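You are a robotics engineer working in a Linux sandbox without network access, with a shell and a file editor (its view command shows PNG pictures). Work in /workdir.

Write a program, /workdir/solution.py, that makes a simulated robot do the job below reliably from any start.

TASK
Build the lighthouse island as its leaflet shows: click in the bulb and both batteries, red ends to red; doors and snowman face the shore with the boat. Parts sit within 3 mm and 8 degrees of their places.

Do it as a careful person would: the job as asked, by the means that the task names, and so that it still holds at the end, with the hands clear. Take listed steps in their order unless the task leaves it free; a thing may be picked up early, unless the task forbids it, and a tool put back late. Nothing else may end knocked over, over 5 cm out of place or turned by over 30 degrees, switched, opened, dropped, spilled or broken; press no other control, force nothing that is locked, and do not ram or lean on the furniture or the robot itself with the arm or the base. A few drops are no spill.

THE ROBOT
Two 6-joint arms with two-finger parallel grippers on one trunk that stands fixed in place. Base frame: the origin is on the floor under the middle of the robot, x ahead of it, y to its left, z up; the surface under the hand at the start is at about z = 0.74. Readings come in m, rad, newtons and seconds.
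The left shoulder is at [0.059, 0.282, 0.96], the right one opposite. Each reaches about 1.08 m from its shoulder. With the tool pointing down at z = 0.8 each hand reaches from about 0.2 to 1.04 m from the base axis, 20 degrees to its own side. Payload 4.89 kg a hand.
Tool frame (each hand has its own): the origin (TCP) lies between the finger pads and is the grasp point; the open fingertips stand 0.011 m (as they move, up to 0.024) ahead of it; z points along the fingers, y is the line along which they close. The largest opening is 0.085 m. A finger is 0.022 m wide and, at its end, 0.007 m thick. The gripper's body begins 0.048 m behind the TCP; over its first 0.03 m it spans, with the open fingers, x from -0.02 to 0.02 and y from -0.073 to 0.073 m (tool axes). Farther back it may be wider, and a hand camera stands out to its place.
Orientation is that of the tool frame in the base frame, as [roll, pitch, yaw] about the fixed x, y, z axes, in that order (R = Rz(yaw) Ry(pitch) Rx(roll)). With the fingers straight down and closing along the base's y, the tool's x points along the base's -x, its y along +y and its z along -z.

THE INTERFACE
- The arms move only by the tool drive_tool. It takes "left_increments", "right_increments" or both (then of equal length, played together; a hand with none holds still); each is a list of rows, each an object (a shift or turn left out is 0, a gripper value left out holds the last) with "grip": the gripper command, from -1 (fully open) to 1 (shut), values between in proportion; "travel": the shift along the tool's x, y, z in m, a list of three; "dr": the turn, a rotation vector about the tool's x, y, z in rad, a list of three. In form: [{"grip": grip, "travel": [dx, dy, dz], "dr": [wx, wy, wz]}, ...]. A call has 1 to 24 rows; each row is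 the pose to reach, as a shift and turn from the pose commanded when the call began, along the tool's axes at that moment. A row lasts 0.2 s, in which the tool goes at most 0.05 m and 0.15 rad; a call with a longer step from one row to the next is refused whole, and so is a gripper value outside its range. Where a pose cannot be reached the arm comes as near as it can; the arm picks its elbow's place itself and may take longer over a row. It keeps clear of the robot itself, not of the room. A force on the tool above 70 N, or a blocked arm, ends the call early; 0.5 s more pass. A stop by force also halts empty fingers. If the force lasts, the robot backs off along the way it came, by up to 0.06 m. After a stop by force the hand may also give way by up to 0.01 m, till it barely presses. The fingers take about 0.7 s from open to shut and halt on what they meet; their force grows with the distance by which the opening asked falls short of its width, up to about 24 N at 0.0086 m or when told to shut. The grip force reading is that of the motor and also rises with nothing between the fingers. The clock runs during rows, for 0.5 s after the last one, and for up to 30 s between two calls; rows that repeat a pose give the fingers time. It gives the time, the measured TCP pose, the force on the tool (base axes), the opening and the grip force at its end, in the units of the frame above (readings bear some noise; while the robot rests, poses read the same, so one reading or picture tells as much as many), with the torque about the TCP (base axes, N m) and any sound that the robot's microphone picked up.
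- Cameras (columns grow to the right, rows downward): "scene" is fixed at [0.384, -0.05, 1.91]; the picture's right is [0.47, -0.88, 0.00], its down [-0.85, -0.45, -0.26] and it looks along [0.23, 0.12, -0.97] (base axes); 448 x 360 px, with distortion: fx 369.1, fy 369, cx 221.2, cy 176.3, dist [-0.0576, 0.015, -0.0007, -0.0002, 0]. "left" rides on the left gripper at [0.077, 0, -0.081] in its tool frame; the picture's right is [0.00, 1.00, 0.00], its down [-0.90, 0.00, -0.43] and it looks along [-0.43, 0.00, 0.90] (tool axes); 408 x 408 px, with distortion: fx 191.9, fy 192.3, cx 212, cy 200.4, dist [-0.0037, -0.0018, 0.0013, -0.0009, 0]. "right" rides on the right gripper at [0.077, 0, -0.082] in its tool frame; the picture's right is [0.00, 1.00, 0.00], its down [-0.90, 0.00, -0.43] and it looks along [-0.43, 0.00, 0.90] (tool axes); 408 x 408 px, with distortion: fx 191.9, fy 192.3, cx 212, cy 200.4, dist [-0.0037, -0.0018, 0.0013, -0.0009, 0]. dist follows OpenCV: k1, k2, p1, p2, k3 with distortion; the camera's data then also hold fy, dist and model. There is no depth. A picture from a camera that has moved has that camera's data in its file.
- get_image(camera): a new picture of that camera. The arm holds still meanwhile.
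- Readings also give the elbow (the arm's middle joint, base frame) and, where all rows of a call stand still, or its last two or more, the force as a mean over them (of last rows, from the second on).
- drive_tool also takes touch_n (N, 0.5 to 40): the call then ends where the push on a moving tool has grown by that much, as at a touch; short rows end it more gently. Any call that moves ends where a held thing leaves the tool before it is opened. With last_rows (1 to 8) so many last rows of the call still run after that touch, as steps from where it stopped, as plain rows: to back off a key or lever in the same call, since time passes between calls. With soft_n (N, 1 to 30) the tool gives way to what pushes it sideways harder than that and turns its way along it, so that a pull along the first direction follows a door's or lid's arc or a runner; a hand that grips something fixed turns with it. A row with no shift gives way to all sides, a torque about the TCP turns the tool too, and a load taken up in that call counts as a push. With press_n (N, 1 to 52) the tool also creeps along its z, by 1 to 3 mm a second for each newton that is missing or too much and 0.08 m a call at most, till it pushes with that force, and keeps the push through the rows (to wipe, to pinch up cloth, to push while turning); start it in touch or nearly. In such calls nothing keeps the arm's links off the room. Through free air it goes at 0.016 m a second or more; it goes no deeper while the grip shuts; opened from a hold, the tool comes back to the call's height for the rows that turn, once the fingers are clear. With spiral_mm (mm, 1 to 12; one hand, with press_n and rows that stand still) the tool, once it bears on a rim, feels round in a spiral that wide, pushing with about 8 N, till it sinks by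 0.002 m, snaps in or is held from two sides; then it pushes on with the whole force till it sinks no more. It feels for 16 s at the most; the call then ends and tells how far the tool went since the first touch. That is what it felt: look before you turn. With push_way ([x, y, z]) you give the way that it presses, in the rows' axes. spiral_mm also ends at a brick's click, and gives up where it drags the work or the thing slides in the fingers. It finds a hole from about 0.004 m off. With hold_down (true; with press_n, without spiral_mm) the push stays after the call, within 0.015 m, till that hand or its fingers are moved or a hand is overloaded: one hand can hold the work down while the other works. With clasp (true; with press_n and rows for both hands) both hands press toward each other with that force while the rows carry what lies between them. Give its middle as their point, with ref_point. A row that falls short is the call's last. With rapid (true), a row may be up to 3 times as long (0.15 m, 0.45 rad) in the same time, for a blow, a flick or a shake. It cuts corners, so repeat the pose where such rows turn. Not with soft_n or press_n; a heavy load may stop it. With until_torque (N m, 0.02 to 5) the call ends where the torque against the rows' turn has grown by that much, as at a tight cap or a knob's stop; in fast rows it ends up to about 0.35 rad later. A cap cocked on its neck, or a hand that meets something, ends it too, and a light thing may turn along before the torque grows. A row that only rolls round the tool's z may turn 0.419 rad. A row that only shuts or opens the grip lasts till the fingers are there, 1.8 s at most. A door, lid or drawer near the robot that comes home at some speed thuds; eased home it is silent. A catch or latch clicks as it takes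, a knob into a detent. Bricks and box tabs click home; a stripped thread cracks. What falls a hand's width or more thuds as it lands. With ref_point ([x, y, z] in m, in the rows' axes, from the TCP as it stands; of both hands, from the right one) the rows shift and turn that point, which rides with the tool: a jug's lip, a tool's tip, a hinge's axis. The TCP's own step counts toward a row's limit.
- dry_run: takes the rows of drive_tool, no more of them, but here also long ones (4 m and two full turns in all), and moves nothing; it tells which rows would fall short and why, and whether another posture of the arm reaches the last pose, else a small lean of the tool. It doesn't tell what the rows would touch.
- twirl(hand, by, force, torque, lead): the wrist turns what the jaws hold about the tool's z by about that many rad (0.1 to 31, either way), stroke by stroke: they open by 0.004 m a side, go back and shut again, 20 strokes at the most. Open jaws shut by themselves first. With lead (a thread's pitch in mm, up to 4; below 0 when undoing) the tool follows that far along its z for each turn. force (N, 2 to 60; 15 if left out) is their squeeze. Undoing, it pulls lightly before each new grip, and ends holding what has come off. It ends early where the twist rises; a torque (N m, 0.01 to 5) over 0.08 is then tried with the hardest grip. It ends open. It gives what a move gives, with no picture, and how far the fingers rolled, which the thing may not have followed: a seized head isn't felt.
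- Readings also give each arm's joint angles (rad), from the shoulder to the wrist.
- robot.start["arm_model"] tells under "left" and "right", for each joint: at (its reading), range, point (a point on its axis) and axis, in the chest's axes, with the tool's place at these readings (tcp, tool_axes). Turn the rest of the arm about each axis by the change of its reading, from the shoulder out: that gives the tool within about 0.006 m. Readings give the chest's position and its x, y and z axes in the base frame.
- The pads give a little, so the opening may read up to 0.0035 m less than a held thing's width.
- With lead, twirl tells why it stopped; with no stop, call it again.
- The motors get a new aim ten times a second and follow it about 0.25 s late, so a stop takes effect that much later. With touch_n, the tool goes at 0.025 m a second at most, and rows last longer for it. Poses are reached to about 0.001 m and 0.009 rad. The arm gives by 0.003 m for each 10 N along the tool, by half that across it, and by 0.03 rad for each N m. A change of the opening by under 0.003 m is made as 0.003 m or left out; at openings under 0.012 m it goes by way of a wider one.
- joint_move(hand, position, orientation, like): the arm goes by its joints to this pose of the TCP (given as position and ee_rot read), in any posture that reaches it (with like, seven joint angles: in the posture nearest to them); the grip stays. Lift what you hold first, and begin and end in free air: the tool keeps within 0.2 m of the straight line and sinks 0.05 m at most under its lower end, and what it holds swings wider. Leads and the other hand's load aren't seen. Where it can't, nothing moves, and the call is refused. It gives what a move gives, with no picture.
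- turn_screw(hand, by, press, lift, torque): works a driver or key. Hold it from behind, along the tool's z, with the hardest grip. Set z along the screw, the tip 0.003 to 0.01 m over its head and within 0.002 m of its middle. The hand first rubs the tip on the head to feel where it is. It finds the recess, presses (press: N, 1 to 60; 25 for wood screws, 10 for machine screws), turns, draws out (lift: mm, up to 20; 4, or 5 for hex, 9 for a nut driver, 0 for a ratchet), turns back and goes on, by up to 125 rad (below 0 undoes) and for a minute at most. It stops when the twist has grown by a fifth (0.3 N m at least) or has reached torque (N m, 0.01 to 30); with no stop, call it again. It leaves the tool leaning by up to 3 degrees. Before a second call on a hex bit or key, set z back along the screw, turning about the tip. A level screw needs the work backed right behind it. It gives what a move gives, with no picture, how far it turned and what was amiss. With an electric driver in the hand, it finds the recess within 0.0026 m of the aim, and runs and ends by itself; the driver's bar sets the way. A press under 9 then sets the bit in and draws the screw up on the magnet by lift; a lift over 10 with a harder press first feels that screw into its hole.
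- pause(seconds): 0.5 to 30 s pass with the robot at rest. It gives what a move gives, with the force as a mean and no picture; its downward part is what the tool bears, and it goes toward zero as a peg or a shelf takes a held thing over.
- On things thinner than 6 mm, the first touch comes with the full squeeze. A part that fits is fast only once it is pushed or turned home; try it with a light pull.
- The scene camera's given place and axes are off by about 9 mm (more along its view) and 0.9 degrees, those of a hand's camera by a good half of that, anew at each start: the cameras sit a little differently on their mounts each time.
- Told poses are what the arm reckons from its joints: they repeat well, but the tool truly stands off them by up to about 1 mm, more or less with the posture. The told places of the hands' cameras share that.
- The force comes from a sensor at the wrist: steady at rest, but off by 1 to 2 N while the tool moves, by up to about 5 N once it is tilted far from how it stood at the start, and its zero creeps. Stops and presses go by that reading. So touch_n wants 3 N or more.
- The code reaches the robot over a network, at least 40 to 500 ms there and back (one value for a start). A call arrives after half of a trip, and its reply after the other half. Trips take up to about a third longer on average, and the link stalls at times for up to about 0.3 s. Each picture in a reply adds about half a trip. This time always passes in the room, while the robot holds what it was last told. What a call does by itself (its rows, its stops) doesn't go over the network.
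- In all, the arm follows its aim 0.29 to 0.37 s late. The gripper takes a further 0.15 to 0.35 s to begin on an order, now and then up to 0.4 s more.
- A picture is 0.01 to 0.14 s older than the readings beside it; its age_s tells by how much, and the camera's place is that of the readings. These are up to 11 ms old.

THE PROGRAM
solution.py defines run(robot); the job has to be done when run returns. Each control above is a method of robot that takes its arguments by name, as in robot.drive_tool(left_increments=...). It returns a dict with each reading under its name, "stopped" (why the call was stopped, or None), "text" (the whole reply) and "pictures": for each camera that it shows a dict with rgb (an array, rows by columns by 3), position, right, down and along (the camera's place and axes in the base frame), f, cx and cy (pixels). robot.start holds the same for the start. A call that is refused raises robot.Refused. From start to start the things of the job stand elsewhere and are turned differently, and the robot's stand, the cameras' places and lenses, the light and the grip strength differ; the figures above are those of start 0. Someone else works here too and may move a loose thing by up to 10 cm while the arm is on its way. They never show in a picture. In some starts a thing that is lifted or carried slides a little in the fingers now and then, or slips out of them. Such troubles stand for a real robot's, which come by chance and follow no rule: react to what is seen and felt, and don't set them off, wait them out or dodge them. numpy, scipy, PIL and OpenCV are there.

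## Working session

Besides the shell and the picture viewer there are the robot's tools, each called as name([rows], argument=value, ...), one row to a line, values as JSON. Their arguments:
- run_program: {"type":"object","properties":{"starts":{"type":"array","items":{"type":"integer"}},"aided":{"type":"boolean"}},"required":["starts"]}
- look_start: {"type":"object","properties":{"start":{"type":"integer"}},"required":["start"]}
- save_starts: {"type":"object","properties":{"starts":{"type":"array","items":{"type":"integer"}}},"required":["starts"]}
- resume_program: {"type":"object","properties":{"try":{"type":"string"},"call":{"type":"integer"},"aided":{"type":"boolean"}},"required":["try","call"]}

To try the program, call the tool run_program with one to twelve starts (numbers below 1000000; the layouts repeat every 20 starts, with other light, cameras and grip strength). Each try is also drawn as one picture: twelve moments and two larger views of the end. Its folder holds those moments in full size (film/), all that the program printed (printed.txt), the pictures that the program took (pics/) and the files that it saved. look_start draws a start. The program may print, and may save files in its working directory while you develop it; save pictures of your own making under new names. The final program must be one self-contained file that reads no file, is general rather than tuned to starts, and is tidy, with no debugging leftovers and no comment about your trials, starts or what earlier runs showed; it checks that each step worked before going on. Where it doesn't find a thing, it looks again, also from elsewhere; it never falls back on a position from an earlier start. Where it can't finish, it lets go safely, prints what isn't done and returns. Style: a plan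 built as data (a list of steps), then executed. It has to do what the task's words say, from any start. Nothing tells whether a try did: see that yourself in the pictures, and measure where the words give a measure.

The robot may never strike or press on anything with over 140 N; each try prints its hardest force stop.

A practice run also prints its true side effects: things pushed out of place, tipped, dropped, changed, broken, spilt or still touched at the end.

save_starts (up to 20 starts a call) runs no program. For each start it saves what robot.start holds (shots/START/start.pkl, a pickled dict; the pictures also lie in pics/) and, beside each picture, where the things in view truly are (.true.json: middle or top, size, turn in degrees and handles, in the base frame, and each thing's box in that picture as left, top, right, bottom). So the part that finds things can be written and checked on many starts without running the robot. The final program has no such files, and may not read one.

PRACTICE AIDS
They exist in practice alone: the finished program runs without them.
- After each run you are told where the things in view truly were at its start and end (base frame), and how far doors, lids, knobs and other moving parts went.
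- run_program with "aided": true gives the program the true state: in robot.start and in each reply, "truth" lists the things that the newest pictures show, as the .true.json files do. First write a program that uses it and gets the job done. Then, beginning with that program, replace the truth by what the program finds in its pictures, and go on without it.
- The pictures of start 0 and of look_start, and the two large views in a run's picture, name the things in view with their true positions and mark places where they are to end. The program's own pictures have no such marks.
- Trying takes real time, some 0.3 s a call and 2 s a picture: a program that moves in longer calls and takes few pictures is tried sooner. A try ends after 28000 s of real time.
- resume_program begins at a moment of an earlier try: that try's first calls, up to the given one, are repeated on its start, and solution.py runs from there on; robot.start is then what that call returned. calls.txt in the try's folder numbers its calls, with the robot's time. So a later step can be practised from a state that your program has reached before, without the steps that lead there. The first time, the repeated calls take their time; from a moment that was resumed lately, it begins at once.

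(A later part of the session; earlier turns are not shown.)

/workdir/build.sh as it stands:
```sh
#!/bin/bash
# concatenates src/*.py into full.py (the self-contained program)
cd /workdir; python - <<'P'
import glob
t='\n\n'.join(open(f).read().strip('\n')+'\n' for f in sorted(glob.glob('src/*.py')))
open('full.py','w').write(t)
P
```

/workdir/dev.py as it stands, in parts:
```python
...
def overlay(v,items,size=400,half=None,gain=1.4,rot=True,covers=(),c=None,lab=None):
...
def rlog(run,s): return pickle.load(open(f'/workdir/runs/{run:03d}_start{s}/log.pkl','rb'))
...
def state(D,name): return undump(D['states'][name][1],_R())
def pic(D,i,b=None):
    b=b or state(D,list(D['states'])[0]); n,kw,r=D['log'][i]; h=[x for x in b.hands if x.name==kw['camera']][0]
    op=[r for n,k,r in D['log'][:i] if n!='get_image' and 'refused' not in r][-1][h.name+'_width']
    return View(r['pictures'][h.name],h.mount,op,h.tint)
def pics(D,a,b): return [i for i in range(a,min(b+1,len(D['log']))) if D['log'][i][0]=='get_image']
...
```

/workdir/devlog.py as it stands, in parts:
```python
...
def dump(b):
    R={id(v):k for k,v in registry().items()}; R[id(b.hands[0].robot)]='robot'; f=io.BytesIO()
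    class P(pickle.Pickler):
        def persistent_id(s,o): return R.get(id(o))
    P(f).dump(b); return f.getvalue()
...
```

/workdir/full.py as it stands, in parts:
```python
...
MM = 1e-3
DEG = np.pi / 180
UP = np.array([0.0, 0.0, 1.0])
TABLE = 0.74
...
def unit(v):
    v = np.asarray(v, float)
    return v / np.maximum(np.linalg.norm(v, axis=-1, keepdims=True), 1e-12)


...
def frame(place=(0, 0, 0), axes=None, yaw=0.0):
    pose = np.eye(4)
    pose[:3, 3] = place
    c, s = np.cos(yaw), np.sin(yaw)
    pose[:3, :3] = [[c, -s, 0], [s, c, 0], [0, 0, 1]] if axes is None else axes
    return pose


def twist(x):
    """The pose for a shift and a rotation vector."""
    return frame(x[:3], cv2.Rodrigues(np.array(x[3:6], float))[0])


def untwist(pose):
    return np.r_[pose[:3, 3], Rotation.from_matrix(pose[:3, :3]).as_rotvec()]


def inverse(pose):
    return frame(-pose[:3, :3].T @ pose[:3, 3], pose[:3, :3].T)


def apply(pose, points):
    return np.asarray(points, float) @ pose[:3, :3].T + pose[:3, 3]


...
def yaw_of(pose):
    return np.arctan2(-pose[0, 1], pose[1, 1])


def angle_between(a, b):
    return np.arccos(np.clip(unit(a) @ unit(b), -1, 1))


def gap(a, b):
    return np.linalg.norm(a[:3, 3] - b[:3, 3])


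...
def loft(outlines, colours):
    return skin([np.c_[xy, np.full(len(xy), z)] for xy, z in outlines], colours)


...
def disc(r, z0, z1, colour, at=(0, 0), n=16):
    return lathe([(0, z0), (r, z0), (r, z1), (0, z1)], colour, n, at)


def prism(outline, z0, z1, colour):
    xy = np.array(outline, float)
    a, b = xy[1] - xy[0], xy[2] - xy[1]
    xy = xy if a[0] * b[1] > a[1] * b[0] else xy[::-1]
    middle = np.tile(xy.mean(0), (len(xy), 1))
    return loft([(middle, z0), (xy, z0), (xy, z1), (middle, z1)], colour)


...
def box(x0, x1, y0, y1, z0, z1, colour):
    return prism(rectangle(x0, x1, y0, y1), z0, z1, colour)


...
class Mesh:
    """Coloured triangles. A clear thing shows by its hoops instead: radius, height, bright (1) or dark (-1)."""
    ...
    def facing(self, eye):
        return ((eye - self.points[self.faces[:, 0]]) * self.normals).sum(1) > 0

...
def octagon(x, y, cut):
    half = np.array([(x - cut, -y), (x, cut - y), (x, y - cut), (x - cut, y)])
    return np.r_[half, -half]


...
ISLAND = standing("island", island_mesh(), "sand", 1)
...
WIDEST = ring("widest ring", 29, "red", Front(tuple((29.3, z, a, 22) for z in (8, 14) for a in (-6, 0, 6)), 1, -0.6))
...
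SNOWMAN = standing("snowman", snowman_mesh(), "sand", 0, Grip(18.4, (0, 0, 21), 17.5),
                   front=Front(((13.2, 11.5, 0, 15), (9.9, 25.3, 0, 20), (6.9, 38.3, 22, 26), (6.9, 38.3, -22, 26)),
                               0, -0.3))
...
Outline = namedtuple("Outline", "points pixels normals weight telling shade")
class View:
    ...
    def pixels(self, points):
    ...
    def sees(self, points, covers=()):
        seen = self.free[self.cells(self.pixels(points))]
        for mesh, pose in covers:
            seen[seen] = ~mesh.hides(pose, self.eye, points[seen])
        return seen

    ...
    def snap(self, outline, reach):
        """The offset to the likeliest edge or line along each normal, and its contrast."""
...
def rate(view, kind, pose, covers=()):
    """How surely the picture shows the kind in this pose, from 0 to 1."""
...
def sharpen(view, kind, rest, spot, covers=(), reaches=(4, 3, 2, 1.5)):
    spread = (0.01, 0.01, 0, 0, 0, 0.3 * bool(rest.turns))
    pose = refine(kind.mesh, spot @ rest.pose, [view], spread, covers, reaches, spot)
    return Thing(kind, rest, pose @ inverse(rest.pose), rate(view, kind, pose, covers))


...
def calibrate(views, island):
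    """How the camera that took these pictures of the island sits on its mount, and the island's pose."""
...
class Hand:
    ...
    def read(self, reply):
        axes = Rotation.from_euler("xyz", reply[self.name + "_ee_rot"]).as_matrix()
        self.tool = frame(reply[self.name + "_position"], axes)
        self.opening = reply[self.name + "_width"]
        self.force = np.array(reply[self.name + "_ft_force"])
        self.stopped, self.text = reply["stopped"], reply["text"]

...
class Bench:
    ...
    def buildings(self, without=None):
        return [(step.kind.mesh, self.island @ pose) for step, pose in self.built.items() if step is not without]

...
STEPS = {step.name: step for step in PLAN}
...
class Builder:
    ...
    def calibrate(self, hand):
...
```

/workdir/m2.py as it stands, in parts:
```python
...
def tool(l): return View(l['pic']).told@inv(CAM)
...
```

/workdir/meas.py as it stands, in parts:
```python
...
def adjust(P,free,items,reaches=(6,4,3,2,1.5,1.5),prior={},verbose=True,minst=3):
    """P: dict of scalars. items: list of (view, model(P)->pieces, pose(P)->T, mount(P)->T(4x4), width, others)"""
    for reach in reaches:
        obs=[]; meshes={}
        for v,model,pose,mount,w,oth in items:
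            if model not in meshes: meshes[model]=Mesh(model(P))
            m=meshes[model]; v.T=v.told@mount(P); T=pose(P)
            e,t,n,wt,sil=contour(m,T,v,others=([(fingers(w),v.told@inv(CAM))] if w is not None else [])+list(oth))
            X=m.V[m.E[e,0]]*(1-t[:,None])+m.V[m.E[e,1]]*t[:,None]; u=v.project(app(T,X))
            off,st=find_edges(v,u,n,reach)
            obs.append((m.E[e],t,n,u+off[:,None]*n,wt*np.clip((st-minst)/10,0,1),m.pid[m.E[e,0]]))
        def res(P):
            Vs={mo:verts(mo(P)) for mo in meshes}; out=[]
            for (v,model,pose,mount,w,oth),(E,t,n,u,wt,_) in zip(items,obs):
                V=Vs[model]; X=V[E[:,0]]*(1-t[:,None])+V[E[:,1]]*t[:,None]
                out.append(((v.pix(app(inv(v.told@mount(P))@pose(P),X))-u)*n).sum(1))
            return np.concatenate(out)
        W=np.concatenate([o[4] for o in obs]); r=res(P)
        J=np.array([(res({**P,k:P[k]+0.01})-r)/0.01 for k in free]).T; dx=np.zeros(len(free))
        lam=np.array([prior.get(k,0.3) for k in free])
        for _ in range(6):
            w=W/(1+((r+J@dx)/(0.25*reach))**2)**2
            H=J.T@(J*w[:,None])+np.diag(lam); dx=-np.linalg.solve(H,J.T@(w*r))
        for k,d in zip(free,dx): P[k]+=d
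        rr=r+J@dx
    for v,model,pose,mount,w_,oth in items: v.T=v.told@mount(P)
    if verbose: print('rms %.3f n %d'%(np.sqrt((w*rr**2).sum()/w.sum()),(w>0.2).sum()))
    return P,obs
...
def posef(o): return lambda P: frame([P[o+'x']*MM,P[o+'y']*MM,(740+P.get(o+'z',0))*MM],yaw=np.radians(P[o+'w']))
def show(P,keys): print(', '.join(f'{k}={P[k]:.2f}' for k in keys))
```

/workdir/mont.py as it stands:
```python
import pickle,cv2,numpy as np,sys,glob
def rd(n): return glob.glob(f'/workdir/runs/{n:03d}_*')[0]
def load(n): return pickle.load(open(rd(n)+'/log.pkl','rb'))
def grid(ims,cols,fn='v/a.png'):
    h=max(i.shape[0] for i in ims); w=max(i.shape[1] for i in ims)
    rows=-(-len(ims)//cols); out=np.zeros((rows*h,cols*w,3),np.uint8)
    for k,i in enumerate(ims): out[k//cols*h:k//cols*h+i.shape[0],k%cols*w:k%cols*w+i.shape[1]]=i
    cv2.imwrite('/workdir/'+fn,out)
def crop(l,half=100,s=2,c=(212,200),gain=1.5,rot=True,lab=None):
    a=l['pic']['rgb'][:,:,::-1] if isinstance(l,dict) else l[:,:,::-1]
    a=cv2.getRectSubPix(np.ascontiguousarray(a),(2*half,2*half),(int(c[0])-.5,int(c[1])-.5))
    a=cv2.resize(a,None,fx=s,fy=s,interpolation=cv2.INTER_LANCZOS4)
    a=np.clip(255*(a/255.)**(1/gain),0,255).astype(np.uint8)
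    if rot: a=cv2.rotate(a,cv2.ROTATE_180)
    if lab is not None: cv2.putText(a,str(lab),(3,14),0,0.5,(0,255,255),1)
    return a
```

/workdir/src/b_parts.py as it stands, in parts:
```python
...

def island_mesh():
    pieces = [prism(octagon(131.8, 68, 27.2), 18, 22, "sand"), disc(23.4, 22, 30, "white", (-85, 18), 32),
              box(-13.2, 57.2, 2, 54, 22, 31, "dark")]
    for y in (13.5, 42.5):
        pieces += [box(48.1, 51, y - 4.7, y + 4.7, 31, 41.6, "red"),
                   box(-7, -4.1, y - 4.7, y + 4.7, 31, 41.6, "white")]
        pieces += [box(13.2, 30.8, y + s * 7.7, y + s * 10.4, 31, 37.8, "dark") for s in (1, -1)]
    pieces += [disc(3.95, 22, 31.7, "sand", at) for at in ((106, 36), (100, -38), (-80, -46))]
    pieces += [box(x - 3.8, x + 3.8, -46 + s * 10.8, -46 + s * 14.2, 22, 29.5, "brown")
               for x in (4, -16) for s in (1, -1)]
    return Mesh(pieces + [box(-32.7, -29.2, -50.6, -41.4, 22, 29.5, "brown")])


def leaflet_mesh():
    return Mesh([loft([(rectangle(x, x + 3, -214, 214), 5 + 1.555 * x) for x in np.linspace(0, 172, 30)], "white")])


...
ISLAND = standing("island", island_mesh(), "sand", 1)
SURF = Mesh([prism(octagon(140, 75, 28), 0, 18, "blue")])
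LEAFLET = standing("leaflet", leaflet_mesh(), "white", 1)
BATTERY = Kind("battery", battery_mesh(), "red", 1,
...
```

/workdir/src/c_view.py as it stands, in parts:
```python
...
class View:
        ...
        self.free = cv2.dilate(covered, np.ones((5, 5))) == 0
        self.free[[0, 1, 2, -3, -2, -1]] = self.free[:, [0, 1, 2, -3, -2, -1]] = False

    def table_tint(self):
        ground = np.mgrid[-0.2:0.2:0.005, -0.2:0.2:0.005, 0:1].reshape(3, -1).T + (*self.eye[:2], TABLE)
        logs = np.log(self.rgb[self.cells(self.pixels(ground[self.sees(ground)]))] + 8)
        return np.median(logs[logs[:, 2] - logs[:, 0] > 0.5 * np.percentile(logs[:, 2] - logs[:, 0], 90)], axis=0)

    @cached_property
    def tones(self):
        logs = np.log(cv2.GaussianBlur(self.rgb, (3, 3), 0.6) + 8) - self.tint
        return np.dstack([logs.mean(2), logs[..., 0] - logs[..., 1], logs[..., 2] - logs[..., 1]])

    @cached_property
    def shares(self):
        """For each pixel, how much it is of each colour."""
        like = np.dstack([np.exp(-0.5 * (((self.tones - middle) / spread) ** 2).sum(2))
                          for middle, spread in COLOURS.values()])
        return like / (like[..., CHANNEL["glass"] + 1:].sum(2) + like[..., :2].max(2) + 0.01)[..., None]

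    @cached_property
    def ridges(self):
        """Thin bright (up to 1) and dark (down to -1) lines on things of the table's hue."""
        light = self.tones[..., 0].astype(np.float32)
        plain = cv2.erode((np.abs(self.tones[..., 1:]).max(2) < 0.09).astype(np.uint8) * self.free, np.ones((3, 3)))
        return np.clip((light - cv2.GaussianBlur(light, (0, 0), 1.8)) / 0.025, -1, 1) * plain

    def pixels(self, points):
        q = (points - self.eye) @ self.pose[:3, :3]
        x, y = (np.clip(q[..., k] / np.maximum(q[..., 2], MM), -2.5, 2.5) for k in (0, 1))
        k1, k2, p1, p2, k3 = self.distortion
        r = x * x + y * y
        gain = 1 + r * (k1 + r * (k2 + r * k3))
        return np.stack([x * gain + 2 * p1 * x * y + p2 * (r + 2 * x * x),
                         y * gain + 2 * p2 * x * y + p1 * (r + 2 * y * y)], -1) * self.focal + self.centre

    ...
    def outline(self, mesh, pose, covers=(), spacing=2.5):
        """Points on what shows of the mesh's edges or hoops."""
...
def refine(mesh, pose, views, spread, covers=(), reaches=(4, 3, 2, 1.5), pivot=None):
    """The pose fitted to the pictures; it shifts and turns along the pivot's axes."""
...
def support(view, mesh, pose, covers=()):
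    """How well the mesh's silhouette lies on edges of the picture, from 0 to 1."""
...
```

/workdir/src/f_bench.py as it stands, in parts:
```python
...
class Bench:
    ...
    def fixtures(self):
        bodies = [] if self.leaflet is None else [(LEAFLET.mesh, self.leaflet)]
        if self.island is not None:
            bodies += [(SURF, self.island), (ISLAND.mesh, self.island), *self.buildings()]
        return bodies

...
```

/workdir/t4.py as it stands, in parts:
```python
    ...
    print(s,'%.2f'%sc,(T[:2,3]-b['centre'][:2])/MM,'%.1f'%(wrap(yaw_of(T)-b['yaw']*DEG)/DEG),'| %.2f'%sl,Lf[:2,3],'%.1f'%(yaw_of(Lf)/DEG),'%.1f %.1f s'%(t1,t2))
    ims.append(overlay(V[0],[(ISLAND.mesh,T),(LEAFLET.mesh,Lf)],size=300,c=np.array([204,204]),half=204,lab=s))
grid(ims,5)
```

View /workdir/v/a.png

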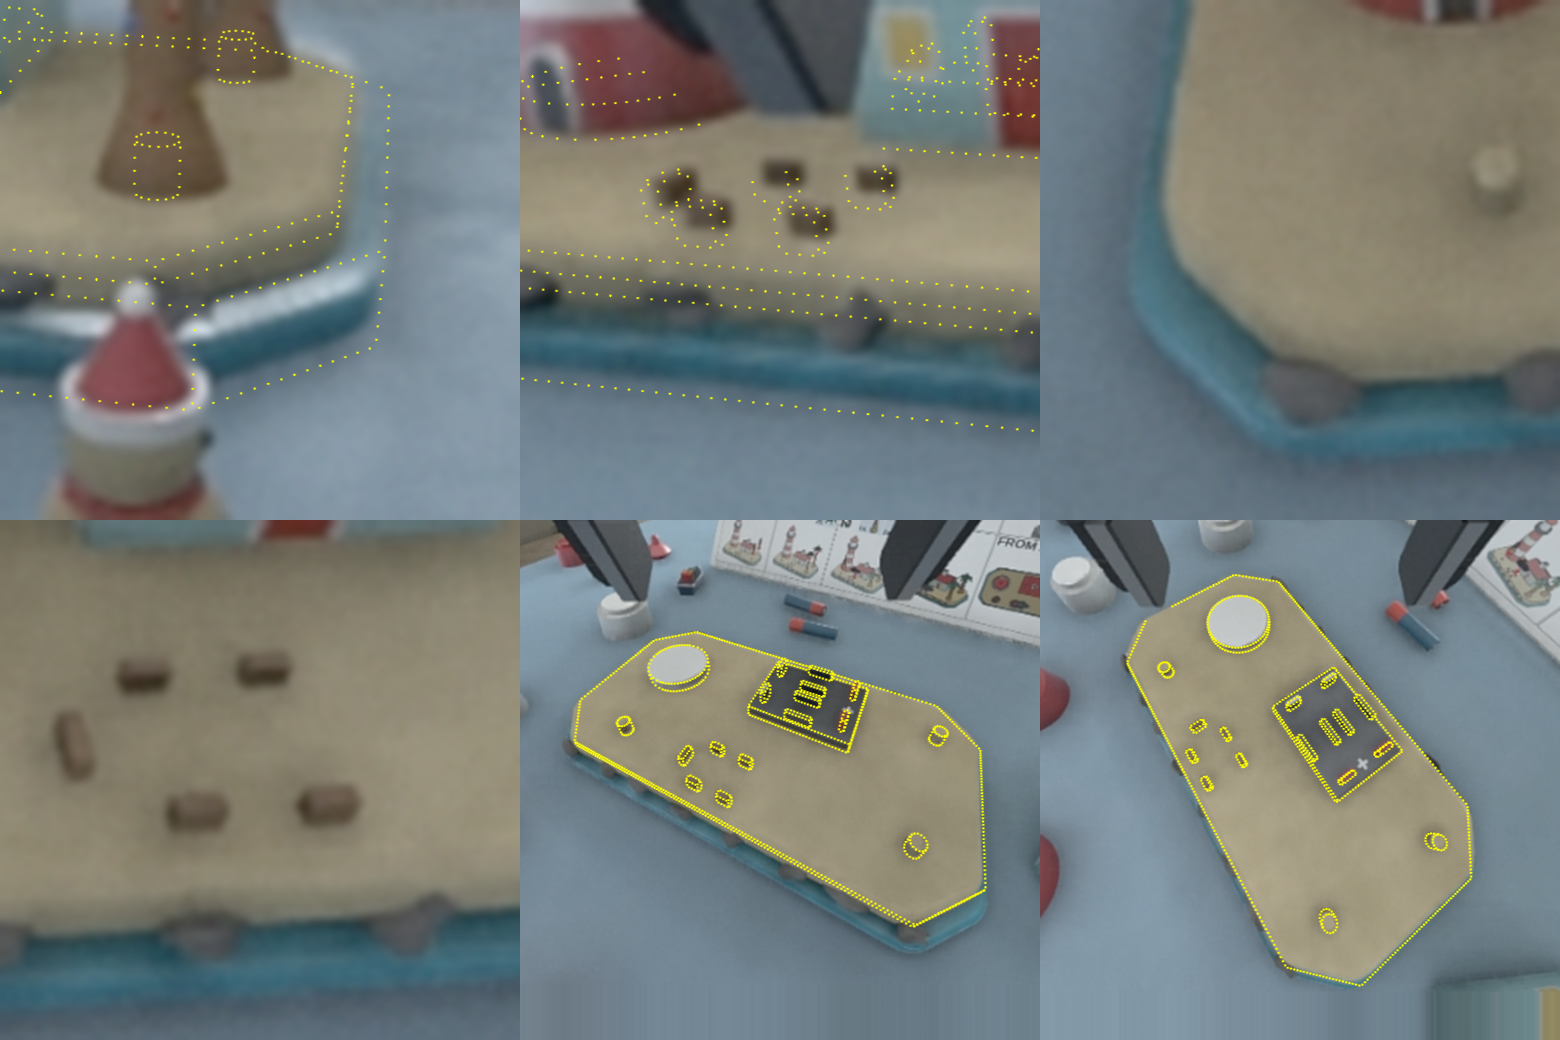

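```bash
cd /workdir && cat > ba.py <<'P'
# offline parametric bundle adjustment on top of full.py
from dev import *
def outline2(v,mesh,pose,covers=(),spacing=2.5):
    first, second = mesh.facing(apply(inverse(pose), v.eye))[mesh.sides.T]
    shown = np.flatnonzero((first != second) | (mesh.sharp & first))
    start, end = v.pixels(apply(pose, mesh.points))[mesh.edges[shown].T]
    length = np.linalg.norm(end - start, axis=1)
    count = np.where(length < 0.5, 0, np.maximum(1, np.round(length / spacing))).astype(int)
    edge = np.repeat(np.arange(len(shown)), count)
    share = ((np.arange(len(edge)) - (np.cumsum(count) - count)[edge] + 0.5) / count[edge])[:, None]
    E=mesh.edges[shown[edge]]; a,b=mesh.points[E.T]
    points, way = a + share * (b - a), (end - start)[edge]
    weight = length[edge] / count[edge] / spacing
    seen = v.sees(apply(pose, points), [(mesh, pose), *covers])
    o=Outline(points[seen], v.pixels(apply(pose, points[seen])), unit(way)[seen, ::-1] * (1, -1), weight[seen], weight[seen], np.zeros(seen.sum()))
    return o,E[seen],share[seen],mesh.layer[mesh.sides[shown[edge],0]][seen]
def adjust(P,free,items,reaches,prior={},shape=()):
    """items: (view, model(P)->pieces, pose(P), mount(P) or None, covers, keys it depends on)"""
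    for reach in reaches:
        meshes={m:Mesh(m(P)) for m in {it[1] for it in items}}
        V={m:{k:np.concatenate([p[0] for p in m({**P,k:P[k]+.01})])*MM for k in shape} for m in meshes}
        R=[];J=[];W=[];L=[]
        for v,m,pose,mount,cov,keys in items:
            if mount: v.mount(mount(P))
            T=pose(P); o,E,t,lay=outline2(v,meshes[m],T,cov)
            if not len(E): continue
            off,con=v.snap(o,reach); j=np.zeros((len(E),len(free)))
            for n,k in enumerate(free):
                if k in shape: X=apply(T,V[m][k][E[:,0]]*(1-t)+V[m][k][E[:,1]]*t)
                elif k in keys:
                    Q={**P,k:P[k]+.01}; X=apply((v.pose@inverse(v.told@mount(Q)) if mount else np.eye(4))@pose(Q),o.points)
                else: continue
                j[:,n]=((v.pixels(X)-o.pixels)*o.normals).sum(1)/.01
            R.append(off);J.append(j);W.append(o.weight*np.clip((con-2.5)/8,0,1));L.append(lay)
        R,J,W,L=map(np.concatenate,(R,J,W,L)); dx=np.zeros(len(free)); lam=np.array([prior.get(k,.3) for k in free])
        for _ in range(6):
            w=W/(1+((J@dx-R)/(.3*reach))**2)**2
            dx=np.linalg.solve(J.T@(J*w[:,None])+np.diag(lam),J.T@(w*R))
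        for k,d in zip(free,dx): P[k]+=d
    r=J@dx-R
    print('rms %.3f'%np.sqrt((w*r*r).sum()/w.sum()),' by piece:',' '.join('%d:%.2f/%.2f'%(l,np.sqrt((w*r*r)[L==l].sum()/(w[L==l].sum()+1e-9)),w[L==l].mean()) for l in np.unique(L)))
def shw(P,keys): print(', '.join(f'{k}={P[k]:.2f}' for k in keys))
P
cat > m5.py <<'P'
from ba import *
def rounded(x,y,cut,z0,z1,r,col):
    a=np.array([0,30,60,90])*DEG
    return loft([(octagon(x,y,cut),z0)]+[(octagon(x-k,y-k,cut-0.586*k),z) for k,z in zip(r*(1-np.cos(a)),z1-r+r*np.sin(a))]+[(np.zeros((8,2)),z1)],col)
def base(P):
    g=type('G',(),P); H=24
    out=[rounded(g.sa,g.sb,g.sc,g.zb,g.H,g.sr,'sand'),rounded(g.ba,g.bb,g.bc,g.z0,g.zb,g.br,'blue'),
      disc(g.dr,H,g.dh,'white',(g.dx,g.dy),32),box(g.px-g.pa,g.px+g.pa,g.py-g.pb,g.py+g.pb,H,g.ph,'dark')]
    for s in (1,-1):
        y=g.py+s*g.by
        out+=[box(g.r0,g.r1,y-g.rw,y+g.rw,g.ph,g.rh,'red'),box(g.w0,g.w1,y-g.rw,y+g.rw,g.ph,g.rh,'white')]
        for q in (1,-1): out.append(box(g.c0,g.c1,y+q*g.ci,y+q*g.co,g.ph,g.ch,'dark'))
    for k in '123': out.append(disc(g.pr,H,g.pgh,'sand',(P['x'+k],P['y'+k])))
    for x in (g.k0,g.k1):
        for s in (1,-1): out.append(box(x-g.ka,x+g.ka,g.ky+s*g.ki,g.ky+s*g.ko,H,g.kh,'brown'))
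    out.append(box(g.s0,g.s1,g.ky-g.sw,g.ky+g.sw,H,g.kh,'brown'))
    return out
G=dict(H=24,sa=132,sb=68.3,sc=27.2,sr=4,zb=10,ba=139,bb=74.5,bc=29,br=3,z0=1,dr=23.4,dh=30,dx=-85,dy=18,px=22,py=28,pa=35.2,pb=26,ph=31,by=14.5,r0=48,r1=51,w0=-7,w1=-4,rw=4.7,rh=41.6,c0=13.2,c1=30.8,ci=7.7,co=10.4,ch=37.8,
  x1=106,y1=36,x2=100,y2=-38,x3=-80,y3=-46,pr=3.95,pgh=31.7,k0=4,k1=-16,ka=3.8,ky=-46,ki=10.8,ko=14.2,kh=29.5,s0=-32.7,s1=-29.2,sw=4.6)
if __name__=='__main__':
    P=dict(G); items=[]; free=[]
    for s in (0,1,2):
        D=rlog(12,s); b=state(D,'back battery'); I=b.bench.island; a=D['states']['cottage'][0]
        for k,x in zip('xyw',(I[0,3]/MM,I[1,3]/MM,yaw_of(I)/DEG)): P[f'I{s}{k}']=x; free.append(f'I{s}{k}')
        for h in b.hands:
            for k,x in zip('xyzabc',untwist(h.mount)/([MM]*3+[.01]*3)): P[f'M{s}{h.name}{k}']=x; free.append(f'M{s}{h.name}{k}')
        for i in pics(D,0,1000):
            v=pic(D,i); h=D['log'][i][1]['camera']
            st=[n for n,(c,_) in D['states'].items() if c>=i]; bb=state(D,st[0]) if i>48 else b
            if v.sees(apply(I,ISLAND.mesh.cloud)).mean()<.5 or gap(v.pose,I)>.36: continue
            if i>48 and v.opening<.08: continue
            keys=[k for k in free if k.startswith(f'I{s}') or k.startswith(f'M{s}{h}')]
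            items.append((v,base,lambda P,s=s:frame((P[f'I{s}x']*MM,P[f'I{s}y']*MM,TABLE),yaw=P[f'I{s}w']*DEG),lambda P,p=f'M{s}{h}':twist(np.array([P[p+k] for k in 'xyzabc'])*([MM]*3+[.01]*3)),bb.bench.buildings(),keys))
        print(s,len(items))
    P0=dict(P)
    adjust(P,free+list(G),items,(3,3,2,2,1.5,1.5,1.5),shape=list(G))
    shw(P,G); print(np.array([P[k]-P0[k] for k in free]).reshape(3,-1).round(2))
    pickle.dump(P,open('P_base2.pkl','wb'))
    m=Mesh(base(P)); grid([overlay(it[0],[(m,it[2](P))],size=760,covers=it[4]) for it in (items[4],items[-1],items[-2],items[-8])],2)
P
time python m5.py
```

```text
0 18
1 39
2 68
rms 0.228  by piece: 0:0.20/0.57 1:0.29/0.29 2:0.22/0.54 3:0.22/0.53 4:0.25/0.43 5:0.25/0.44 6:0.24/0.43 7:0.26/0.35 8:0.24/0.45 9:0.25/0.45 10:0.27/0.35 11:0.25/0.37 12:0.23/0.26 13:0.22/0.28 14:0.23/0.31 15:0.20/0.57 16:0.20/0.56 17:0.21/0.56 18:0.21/0.57 19:0.21/0.54
H=23.53, sa=132.86, sb=68.97, sc=28.04, sr=5.24, zb=12.54, ba=139.36, bb=74.28, bc=27.44, br=12.10, z0=0.33, dr=23.35, dh=29.24, dx=-85.05, dy=17.90, px=22.02, py=27.98, pa=35.35, pb=26.26, ph=29.87, by=14.55, r0=48.21, r1=51.12, w0=-6.98, w1=-4.21, rw=4.71, rh=40.85, c0=13.23, c1=30.75, ci=7.53, co=10.43, ch=37.13, x1=105.92, y1=35.95, x2=99.92, y2=-38.01, x3=-79.92, y3=-45.96, pr=3.97, pgh=31.37, k0=3.97, k1=-16.05, ka=3.74, ky=-46.02, ki=10.65, ko=14.34, kh=29.18, s0=-32.88, s1=-29.12, sw=4.75
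[[-0.16  0.28 -0.07 -0.8  -0.29  0.04 -0.19  0.06  0.69  0.21 -0.89  0.2  -0.26 -0.1   0.2 ]
 [-0.12  0.34  0.1  -0.24 -1.1  -0.01 -0.35  0.28 -0.56  0.09 -0.91 -0.13 -0.24  0.08 -0.2 ]
 [ 0.05  0.11 -0.06  1.02 -1.26  0.7  -0.49 -0.48 -0.12  0.31 -1.11  0.22 -0.36 -0.14  0.04]]
real	0m8.343s
user	0m14.690s
sys	0m1.201s
```

View /workdir/v/a.png

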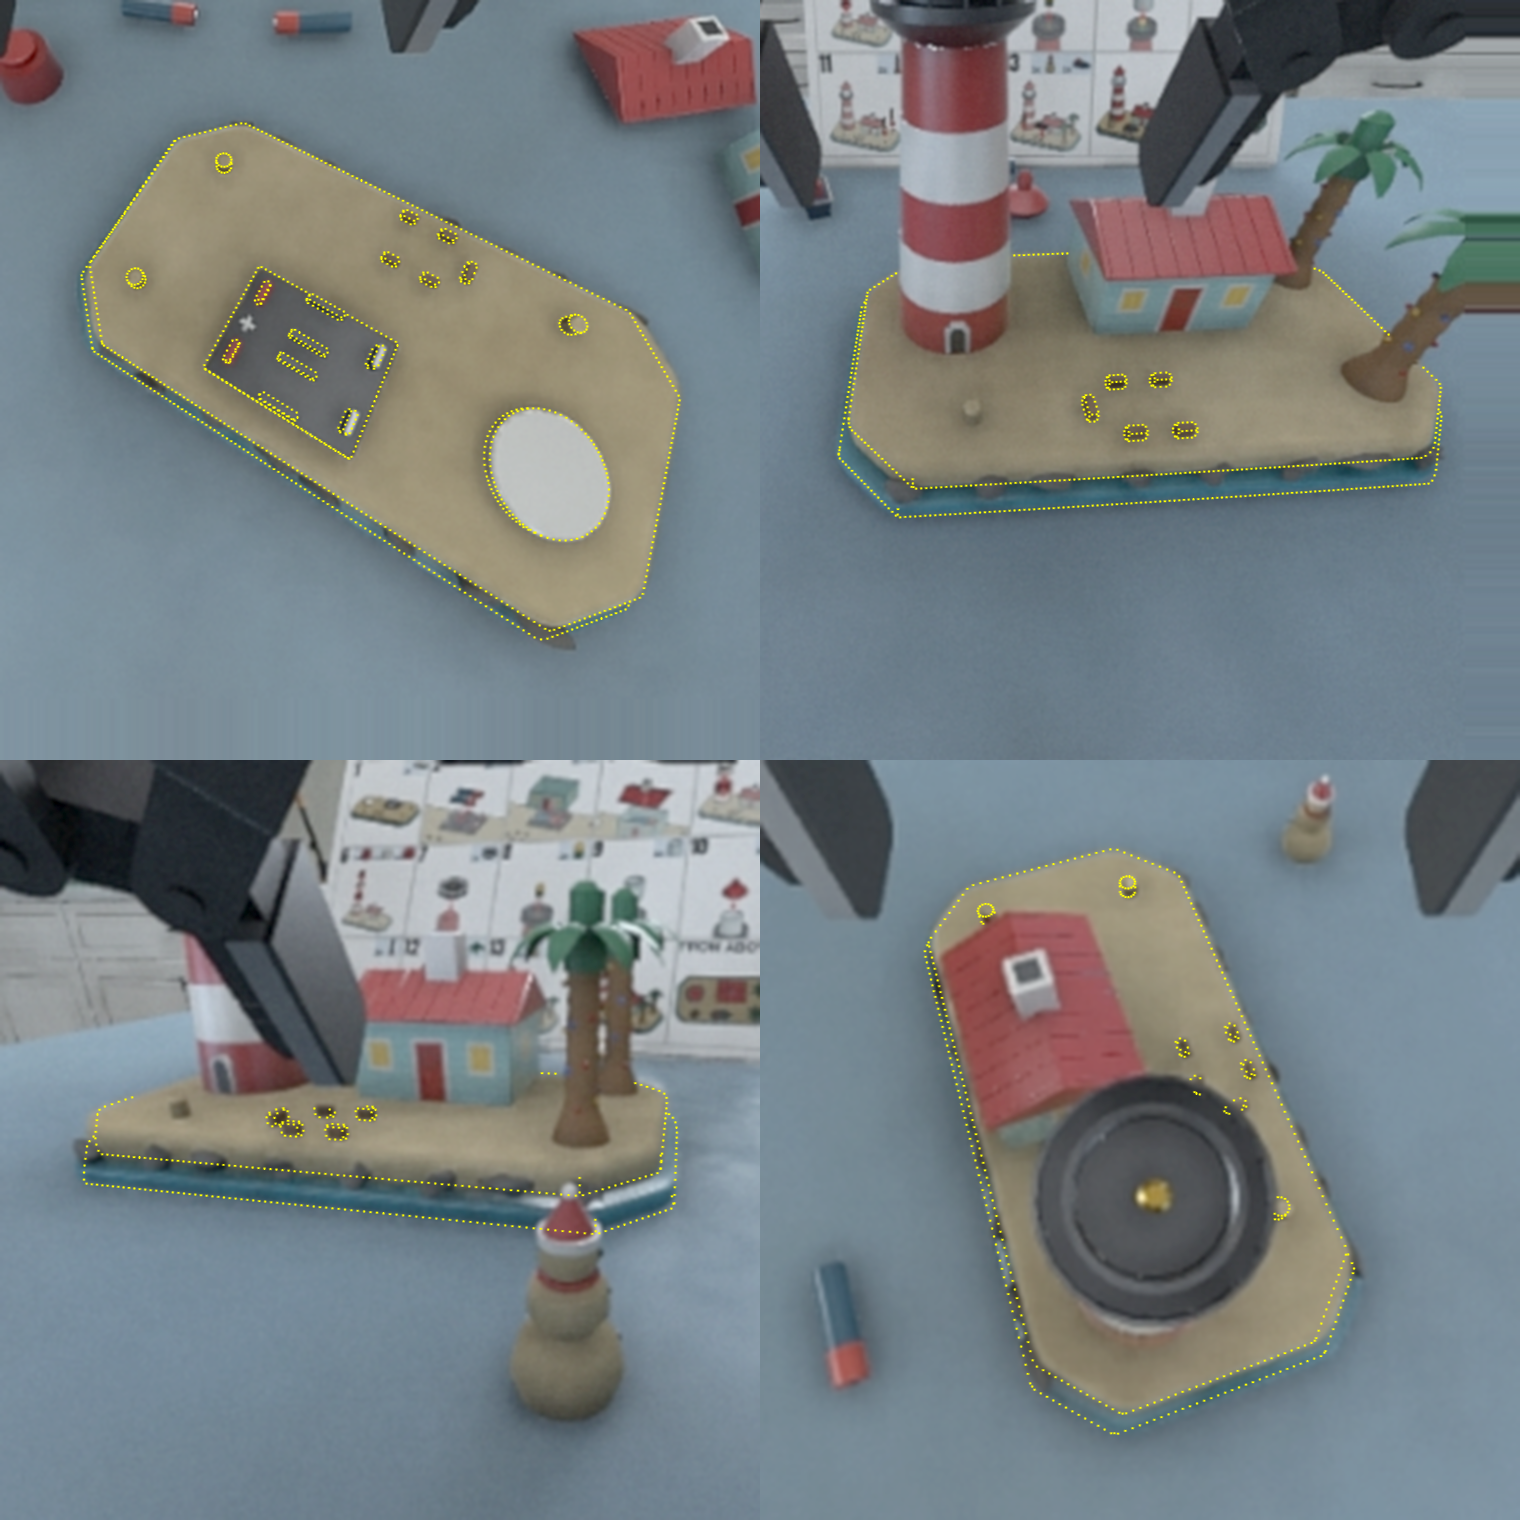

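```bash
cd /workdir && python - <<'P'
p='src/b_parts.py'; t=open(p).read()
a=t.index('def island_mesh'); b=t.index('def leaflet_mesh')
t=t[:a]+'''def slab(x, y, cut, z0, z1, r, colour):
    """An octagonal slab whose top edge is rounded."""
    bends = [(r - r * np.cos(a), z1 - r + r * np.sin(a)) for a in np.arange(4) * 30 * DEG]
    outlines = [(octagon(x - k, y - k, cut - 0.586 * k), z) for k, z in [(0, z0), *bends]]
    return loft(outlines + [(np.zeros((8, 2)), z1)], colour)


def island_mesh():
    pieces = [slab(139.4, 74.3, 27.4, 0.3, 12.5, 9, "blue"), slab(132.9, 69, 28, 12.5, 23.6, 5.2, "sand"),
              disc(23.35, 24, 29.3, "white", (-85, 18), 32), box(-13.3, 57.3, 1.75, 54.25, 24, 29.9, "dark")]
    for y in (13.5, 42.5):
        pieces += [box(48.2, 51.1, y - 4.7, y + 4.7, 30, 40.9, "red"),
                   box(-7, -4.2, y - 4.7, y + 4.7, 30, 40.9, "white")]
        pieces += [box(13.2, 30.8, y + s * 7.5, y + s * 10.4, 30, 37.1, "dark") for s in (1, -1)]
    pieces += [disc(3.95, 24, 31.4, "sand", at) for at in ((106, 36), (100, -38), (-80, -46))]
    pieces += [box(x - 3.75, x + 3.75, -46 + s * 10.65, -46 + s * 14.35, 24, 29.2, "brown")
               for x in (4, -16) for s in (1, -1)]
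    return Mesh(pieces + [box(-32.9, -29.1, -50.75, -41.25, 24, 29.2, "brown")])


'''+t[b:]
t=t.replace('''SURF = Mesh([prism(octagon(140, 75, 28), 0, 18, "blue")])\n''','')
open(p,'w').write(t)
p='src/f_bench.py'; t=open(p).read()
t=t.replace("[(SURF, self.island), (ISLAND.mesh","[(ISLAND.mesh")
open(p,'w').write(t)
p='src/c_view.py'; t=open(p).read()
t=t.replace('''    def pixels(self, points):''','''    @cached_property
    def slopes(self):
        """The products of the colours' slopes across and down, evened out between faint and strong edges."""
        soft = cv2.GaussianBlur(self.rgb, (0, 0), 0.8)
        across, down = (cv2.Sobel(soft, cv2.CV_32F, *order) / 8 for order in ((1, 0), (0, 1)))
        products = np.dstack([(across * across).mean(2), 2 * (across * down).mean(2), (down * down).mean(2)])
        return products / (cv2.dilate(products[..., 0] + products[..., 2], np.ones((5, 5))) + 4)[..., None]

    def pixels(self, points):''')
t+='''

def edge_match(view, outline, poses):
    """For each pose, how well the outline's points then lie on edges that run their way."""
    cells = view.cells(view.pixels(outline.points @ poses[:, :3, :3].transpose(0, 2, 1) + poses[:, None, :3, 3]))
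    x, y = outline.normals.T
    edge = (view.slopes[cells] * np.c_[x * x, x * y, y * y]).sum(2)
    weight = outline.weight * outline.telling
    return (np.where(outline.shade, view.ridges[cells] * outline.shade, edge) * view.free[cells]) @ weight / (
        weight.sum() + 2)


def locate(view, mesh, pose, pivot, ranges, covers=(), tries=3):
    """The likeliest poses, refined, within ranges of shift and turn along the pivot's axes."""
    ranges, rest = np.array(ranges, float), inverse(pivot) @ pose
    pitch = max(gap(view.pose, pose) / view.focal[0], ranges[:3].max() / 12)
    size = np.linalg.norm(apply(rest, mesh.points), axis=1).max()
    steps = [np.linspace(-r, r, 2 * int(np.ceil(r / p)) + 1) for r, p in zip(ranges, [pitch] * 3 + [2 * pitch / size] * 3)]
    shifts = np.array([frame(shift) for shift in product(*steps[:3])])
    found = []
    for turn in product(*steps[3:]):
        turned = twist((0, 0, 0, *turn)) @ rest
        poses = pivot @ shifts @ turned
        scores = edge_match(view, view.outline(mesh, pivot @ turned, covers, 4), poses)
        found += [(scores[k], poses[k]) for k in np.argsort(-scores)[:20]]
    best = []
    for _, pose in sorted(found, key=lambda f: -f[0]):
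        if len(best) < tries and all(abs(untwist(inverse(other) @ pose) * np.repeat((1, size), 3)).max() > 2.5 * pitch
                                     for other in best):
            best.append(pose)
    return [refine(mesh, pose, [view], ranges / 2, covers, (2.5, 2, 1.5), pivot) for pose in best]
'''
open(p,'w').write(t)
P
./build.sh; cat > t20.py <<'P'
from dev import *
import time
def recal(D):
    b=state(D,'back battery'); I=b.bench.island
    for h in b.hands:
        V=[pic(D,i,b) for i in pics(D,8,48) if D['log'][i][1]['camera']==h.name][:4]
        m0=h.mount; h.mount,I=calibrate(V,I); 
    b.bench.island=I
    return b
def tool_at(D,i,h):
    r=D['log'][i][2]; return frame(r[h+'_position'],Rotation.from_euler('xyz',r[h+'_ee_rot']).as_matrix())
if __name__=='__main__':
  ims=[]
  for s in (1,2):
    D=rlog(12,s); b=recal(D); names=list(D['states'])
    for n,nn in zip(names,names[1:]):
        a,e=D['states'][n][0]+1,D['states'][nn][0]
        g=[i for i in range(a,e) if D['log'][i][1].get('touch_n')==7]
        if not g: continue
        g=g[0]; bb=state(D,n); k=STEPS[n].kind; v=pic(D,g-1,b); th=bb.bench.best(k)
        th=sharpen(v,k,th.rest,th.spot,(),(6,4,3,2,1.5,1.5)); h=D['log'][g-1][1]['camera']
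        held=inverse(tool_at(D,g+1,h))@th.pose; v=pic(D,pics(D,g,e)[0],b); pivot=v.tool@frame((0,0,.012))
        p0=refine(k.mesh,v.tool@held,[v],(0.002, 0.0005, 0.001, 0, 0, 0.01),pivot=pivot)
        t=time.time(); C=locate(v,k.mesh,v.tool@held,pivot,(.01,0,.01,0,.4,0)); t=time.time()-t
        d=lambda p:(untwist(inverse(pivot)@p@inverse(v.tool@held)@pivot)/([MM]*3+[DEG]*3))[[0,2,4]].round(1)
        print(s,n,'%.1fs'%t,d(p0),'%.2f %.2f'%(support(v,k.mesh,p0),rate(v,k,p0)),'|',*['%s %.2f %.2f'%(d(p),support(v,k.mesh,p),rate(v,k,p)) for p in C])
        if s==1 and n in('back battery','cottage'): ims.append(overlay(v,[(k.mesh,max(C,key=lambda p:rate(v,k,p)))],size=500))
  grid(ims,2)
P
python t20.py
```

```text
1 back battery 0.1s [-0.8 -0.1 -0. ] 0.52 0.24 | [ -4.7  10.2 -13. ] 0.46 0.19 [ -2.3  11.5 -24.6] 0.50 0.16 [ -0.7   8.9 -20.6] 0.47 0.16
1 front battery 0.1s [-1.1  0.4 -0. ] 0.85 0.56 | [-2.   1.9 -1.4] 0.87 0.57 [-1.4  0.3  1.4] 0.87 0.54 [-2.2  2.2 -1.6] 0.88 0.58
1 cottage 0.4s [-0.3  1.5  0. ] 0.35 0.21 | [ 0.3  6.4 -0.2] 0.87 0.61 [ 1.1  7.7 -4.2] 0.67 0.40 [-0.1  4.9  3.4] 0.61 0.38
1 roof 0.2s [-0.2 -0.2  0. ] 0.86 0.68 | [-0.2 -0.3  0.3] 0.87 0.69 [-0.1 -0.3 -0. ] 0.86 0.68 [-0.2 -0.3  0.1] 0.86 0.68
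1 back palm trunk 0.1s [ 0.8 -0.1 -0. ] 0.67 0.48 | [  8.    7.2 -10.8] 0.56 0.40 [-3.   4.8  2.5] 0.57 0.40 [0.4 0.6 0.7] 0.57 0.40
1 front palm trunk 0.1s [ 0.7 -0.4 -0. ] 0.82 0.58 | [ 0.9 -0.6  0.1] 0.84 0.61 [0.2 0.2 0.5] 0.83 0.60 [ 1.5 -1.3 -0.2] 0.83 0.61
1 back palm crown 0.2s [0.6 0.2 0. ] 0.73 0.46 | [-2.   3.6  0.4] 0.58 0.36 [-1.6  3.1  0.4] 0.59 0.35 [-2.2  3.9  0.6] 0.58 0.36
1 front palm crown 0.2s [ 0.7  0.1 -0. ] 0.75 0.51 | [-7.   8.3  8.5] 0.44 0.27 [-4.5  7.1 -0.8] 0.37 0.24 [-4.2  6.5 -0.4] 0.37 0.24
2 front battery 0.1s [-1.3  0.1  0. ] 0.77 0.32 | [-1.4  0.3  1. ] 0.85 0.34 [-0.9 -0.5  1.4] 0.85 0.35 [-2.8  5.3  8.7] 0.69 0.22
2 cottage 0.4s [-0.2 -0.4  0. ] 0.83 0.38 | [-0.1 -0.6  0.1] 0.73 0.33 [-0.1 -0.5  0.1] 0.73 0.33 [-0.1  3.7 -3.5] 0.61 0.20
2 roof 0.2s [ 0.5 -0.2 -0. ] 0.91 0.76 | [-1.2  1.8  2.3] 0.71 0.61 [-1.4  2.   2.6] 0.71 0.62 [-1.2  1.8  2.4] 0.71 0.61
2 widest ring 0.2s [-0.8  0.1  0. ] 0.80 0.69 | [-0.6 -0.1  0.4] 0.81 0.71 [-0.2 -0.1 -2.9] 0.65 0.56 [-0.8 -0.7  7.8] 0.56 0.48
2 wide ring 0.2s [-0.1 -0.6 -0. ] 0.79 0.66 | [ 0.1 -0.7  1.3] 0.50 0.41 [ 1.3 -1.4 -5.2] 0.46 0.38 [-0.3 -1.   7.9] 0.50 0.41
2 medium ring 0.2s [-1.   0.1 -0. ] 0.76 0.67 | [-0.9  0.1  0.1] 0.74 0.66 [-2.5  1.   8.7] 0.54 0.48 [ 0.  -0.7 -3.6] 0.63 0.56
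2 narrow ring 0.1s [-0.5 -0.5  0. ] 0.72 0.58 | [-0.4 -0.6  0.3] 0.67 0.54 [-2.1  0.5  9.3] 0.52 0.41 [-0.6 -0.3  0.4] 0.68 0.55
2 narrowest ring 0.1s [-1.2  0.4  0. ] 0.85 0.72 | [-1.1  0.3  0.4] 0.69 0.58 [ 0.5 -1.2 -4.2] 0.57 0.47 [-1.5  0.9  0.2] 0.68 0.58
2 gallery 0.3s [-0.7  0.3 -0. ] 0.63 0.46 | [-2.6  3.1 -3.2] 0.59 0.43 [ -4.4   7.7 -24.2] 0.53 0.37 [-1.8  1.9 -1.6] 0.54 0.38
2 bulb 0.1s [ 0.5  0.3 -0. ] 0.76 0.53 | [  1.8   2.3 -12.9] 0.57 0.37 [ 1.1  2.1 -5.2] 0.57 0.36 [ 1.9  0.5 -5.5] 0.60 0.38
2 pane 0.1s [-0.3 -0.4  0. ] 0.68 0.61 | [ 0.  -0.8  0.5] 0.66 0.56 [-0.1 -0.7  0.6] 0.66 0.57 [-0.2 -0.6  0.6] 0.66 0.57
2 dome 0.1s [-0.6  0.  -0. ] 0.82 0.58 | [ 1.  -2.3 -1.6] 0.64 0.45 [-2.3  2.5  2.1] 0.68 0.48 [-3.2  3.6  3.8] 0.68 0.49
2 back palm trunk 0.1s [-0.7 -0.7  0. ] 0.78 0.53 | [ 0.4 -2.1  0.1] 0.59 0.38 [ 1.9 -4.1 -0.8] 0.59 0.37 [-1.3  0.2  1. ] 0.55 0.36
2 front palm trunk 0.1s [-0.8 -0.6 -0. ] 0.81 0.54 | [-0.4 -1.2  0. ] 0.82 0.55 [ 0.4 -2.1 -0.3] 0.81 0.55 [-1.1 -0.2  0.4] 0.81 0.55
2 back palm crown 0.2s [-0.9 -0.3 -0. ] 0.70 0.44 | [-4.7  6.4 -0.9] 0.48 0.30 [-4.3  6.  -1.4] 0.49 0.31 [-3.9  5.5 -1.7] 0.49 0.31
2 front palm crown 0.2s [-0.9 -0.2 -0. ] 0.70 0.38 | [-1.5  0.3  1.5] 0.68 0.39 [-1.2 -0.1  0.9] 0.69 0.40 [-1.1 -0.2  1. ] 0.69 0.40
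2 snowman 0.1s [-0.3 -0.4  0. ] 0.66 0.32 | [-2.2  2.3  1.5] 0.48 0.23 [-5.1  6.3  4.1] 0.48 0.24 [-10.5   7.7 -19.1] 0.44 0.20
```

View /workdir/v/a.png

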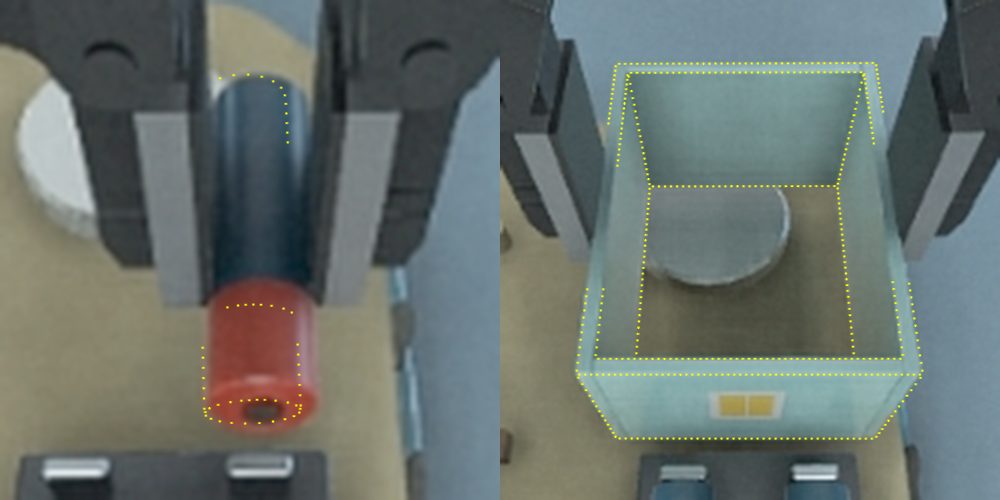

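```bash
cd /workdir && python - <<'P'
from dev import *
D=rlog(12,1); ims=[]
b=state(D,'widest ring'); th=b.bench.best(WIDEST)
for i in pics(D,113,124):
    v=pic(D,i); eye=apply(inverse(th.spot),v.eye)
    ims.append(overlay(v,[],size=390,half=55,c=np.round(v.pixels(apply(th.pose,(0,0,.015)))).astype(int),lab='%d bearing %.0f el %.0f'%(i,np.arctan2(eye[1],eye[0])/DEG+yaw_of(th.spot)/DEG,90-angle_between(eye,UP)/DEG)))
b=state(D,'snowman'); th=b.bench.best(SNOWMAN); print(th.spot[:2,3])
for i in pics(D,169,171):
    v=pic(D,i); ims.append(overlay(v,[],size=390,half=55,c=np.round(v.pixels(apply(th.pose,(0,0,.025)))).astype(int),lab=i))
ims.append(cv2.resize(cv2.imread(sorted(glob.glob('runs/012_start1/film/*'))[-1]),(390,390)))
ims.append(cv2.resize(cv2.imread(sorted(glob.glob('runs/012_start0/film/*'))[-1]),(390,390)))
grid(ims,4)
P
```

```text
[ 0.734 -0.125]
```

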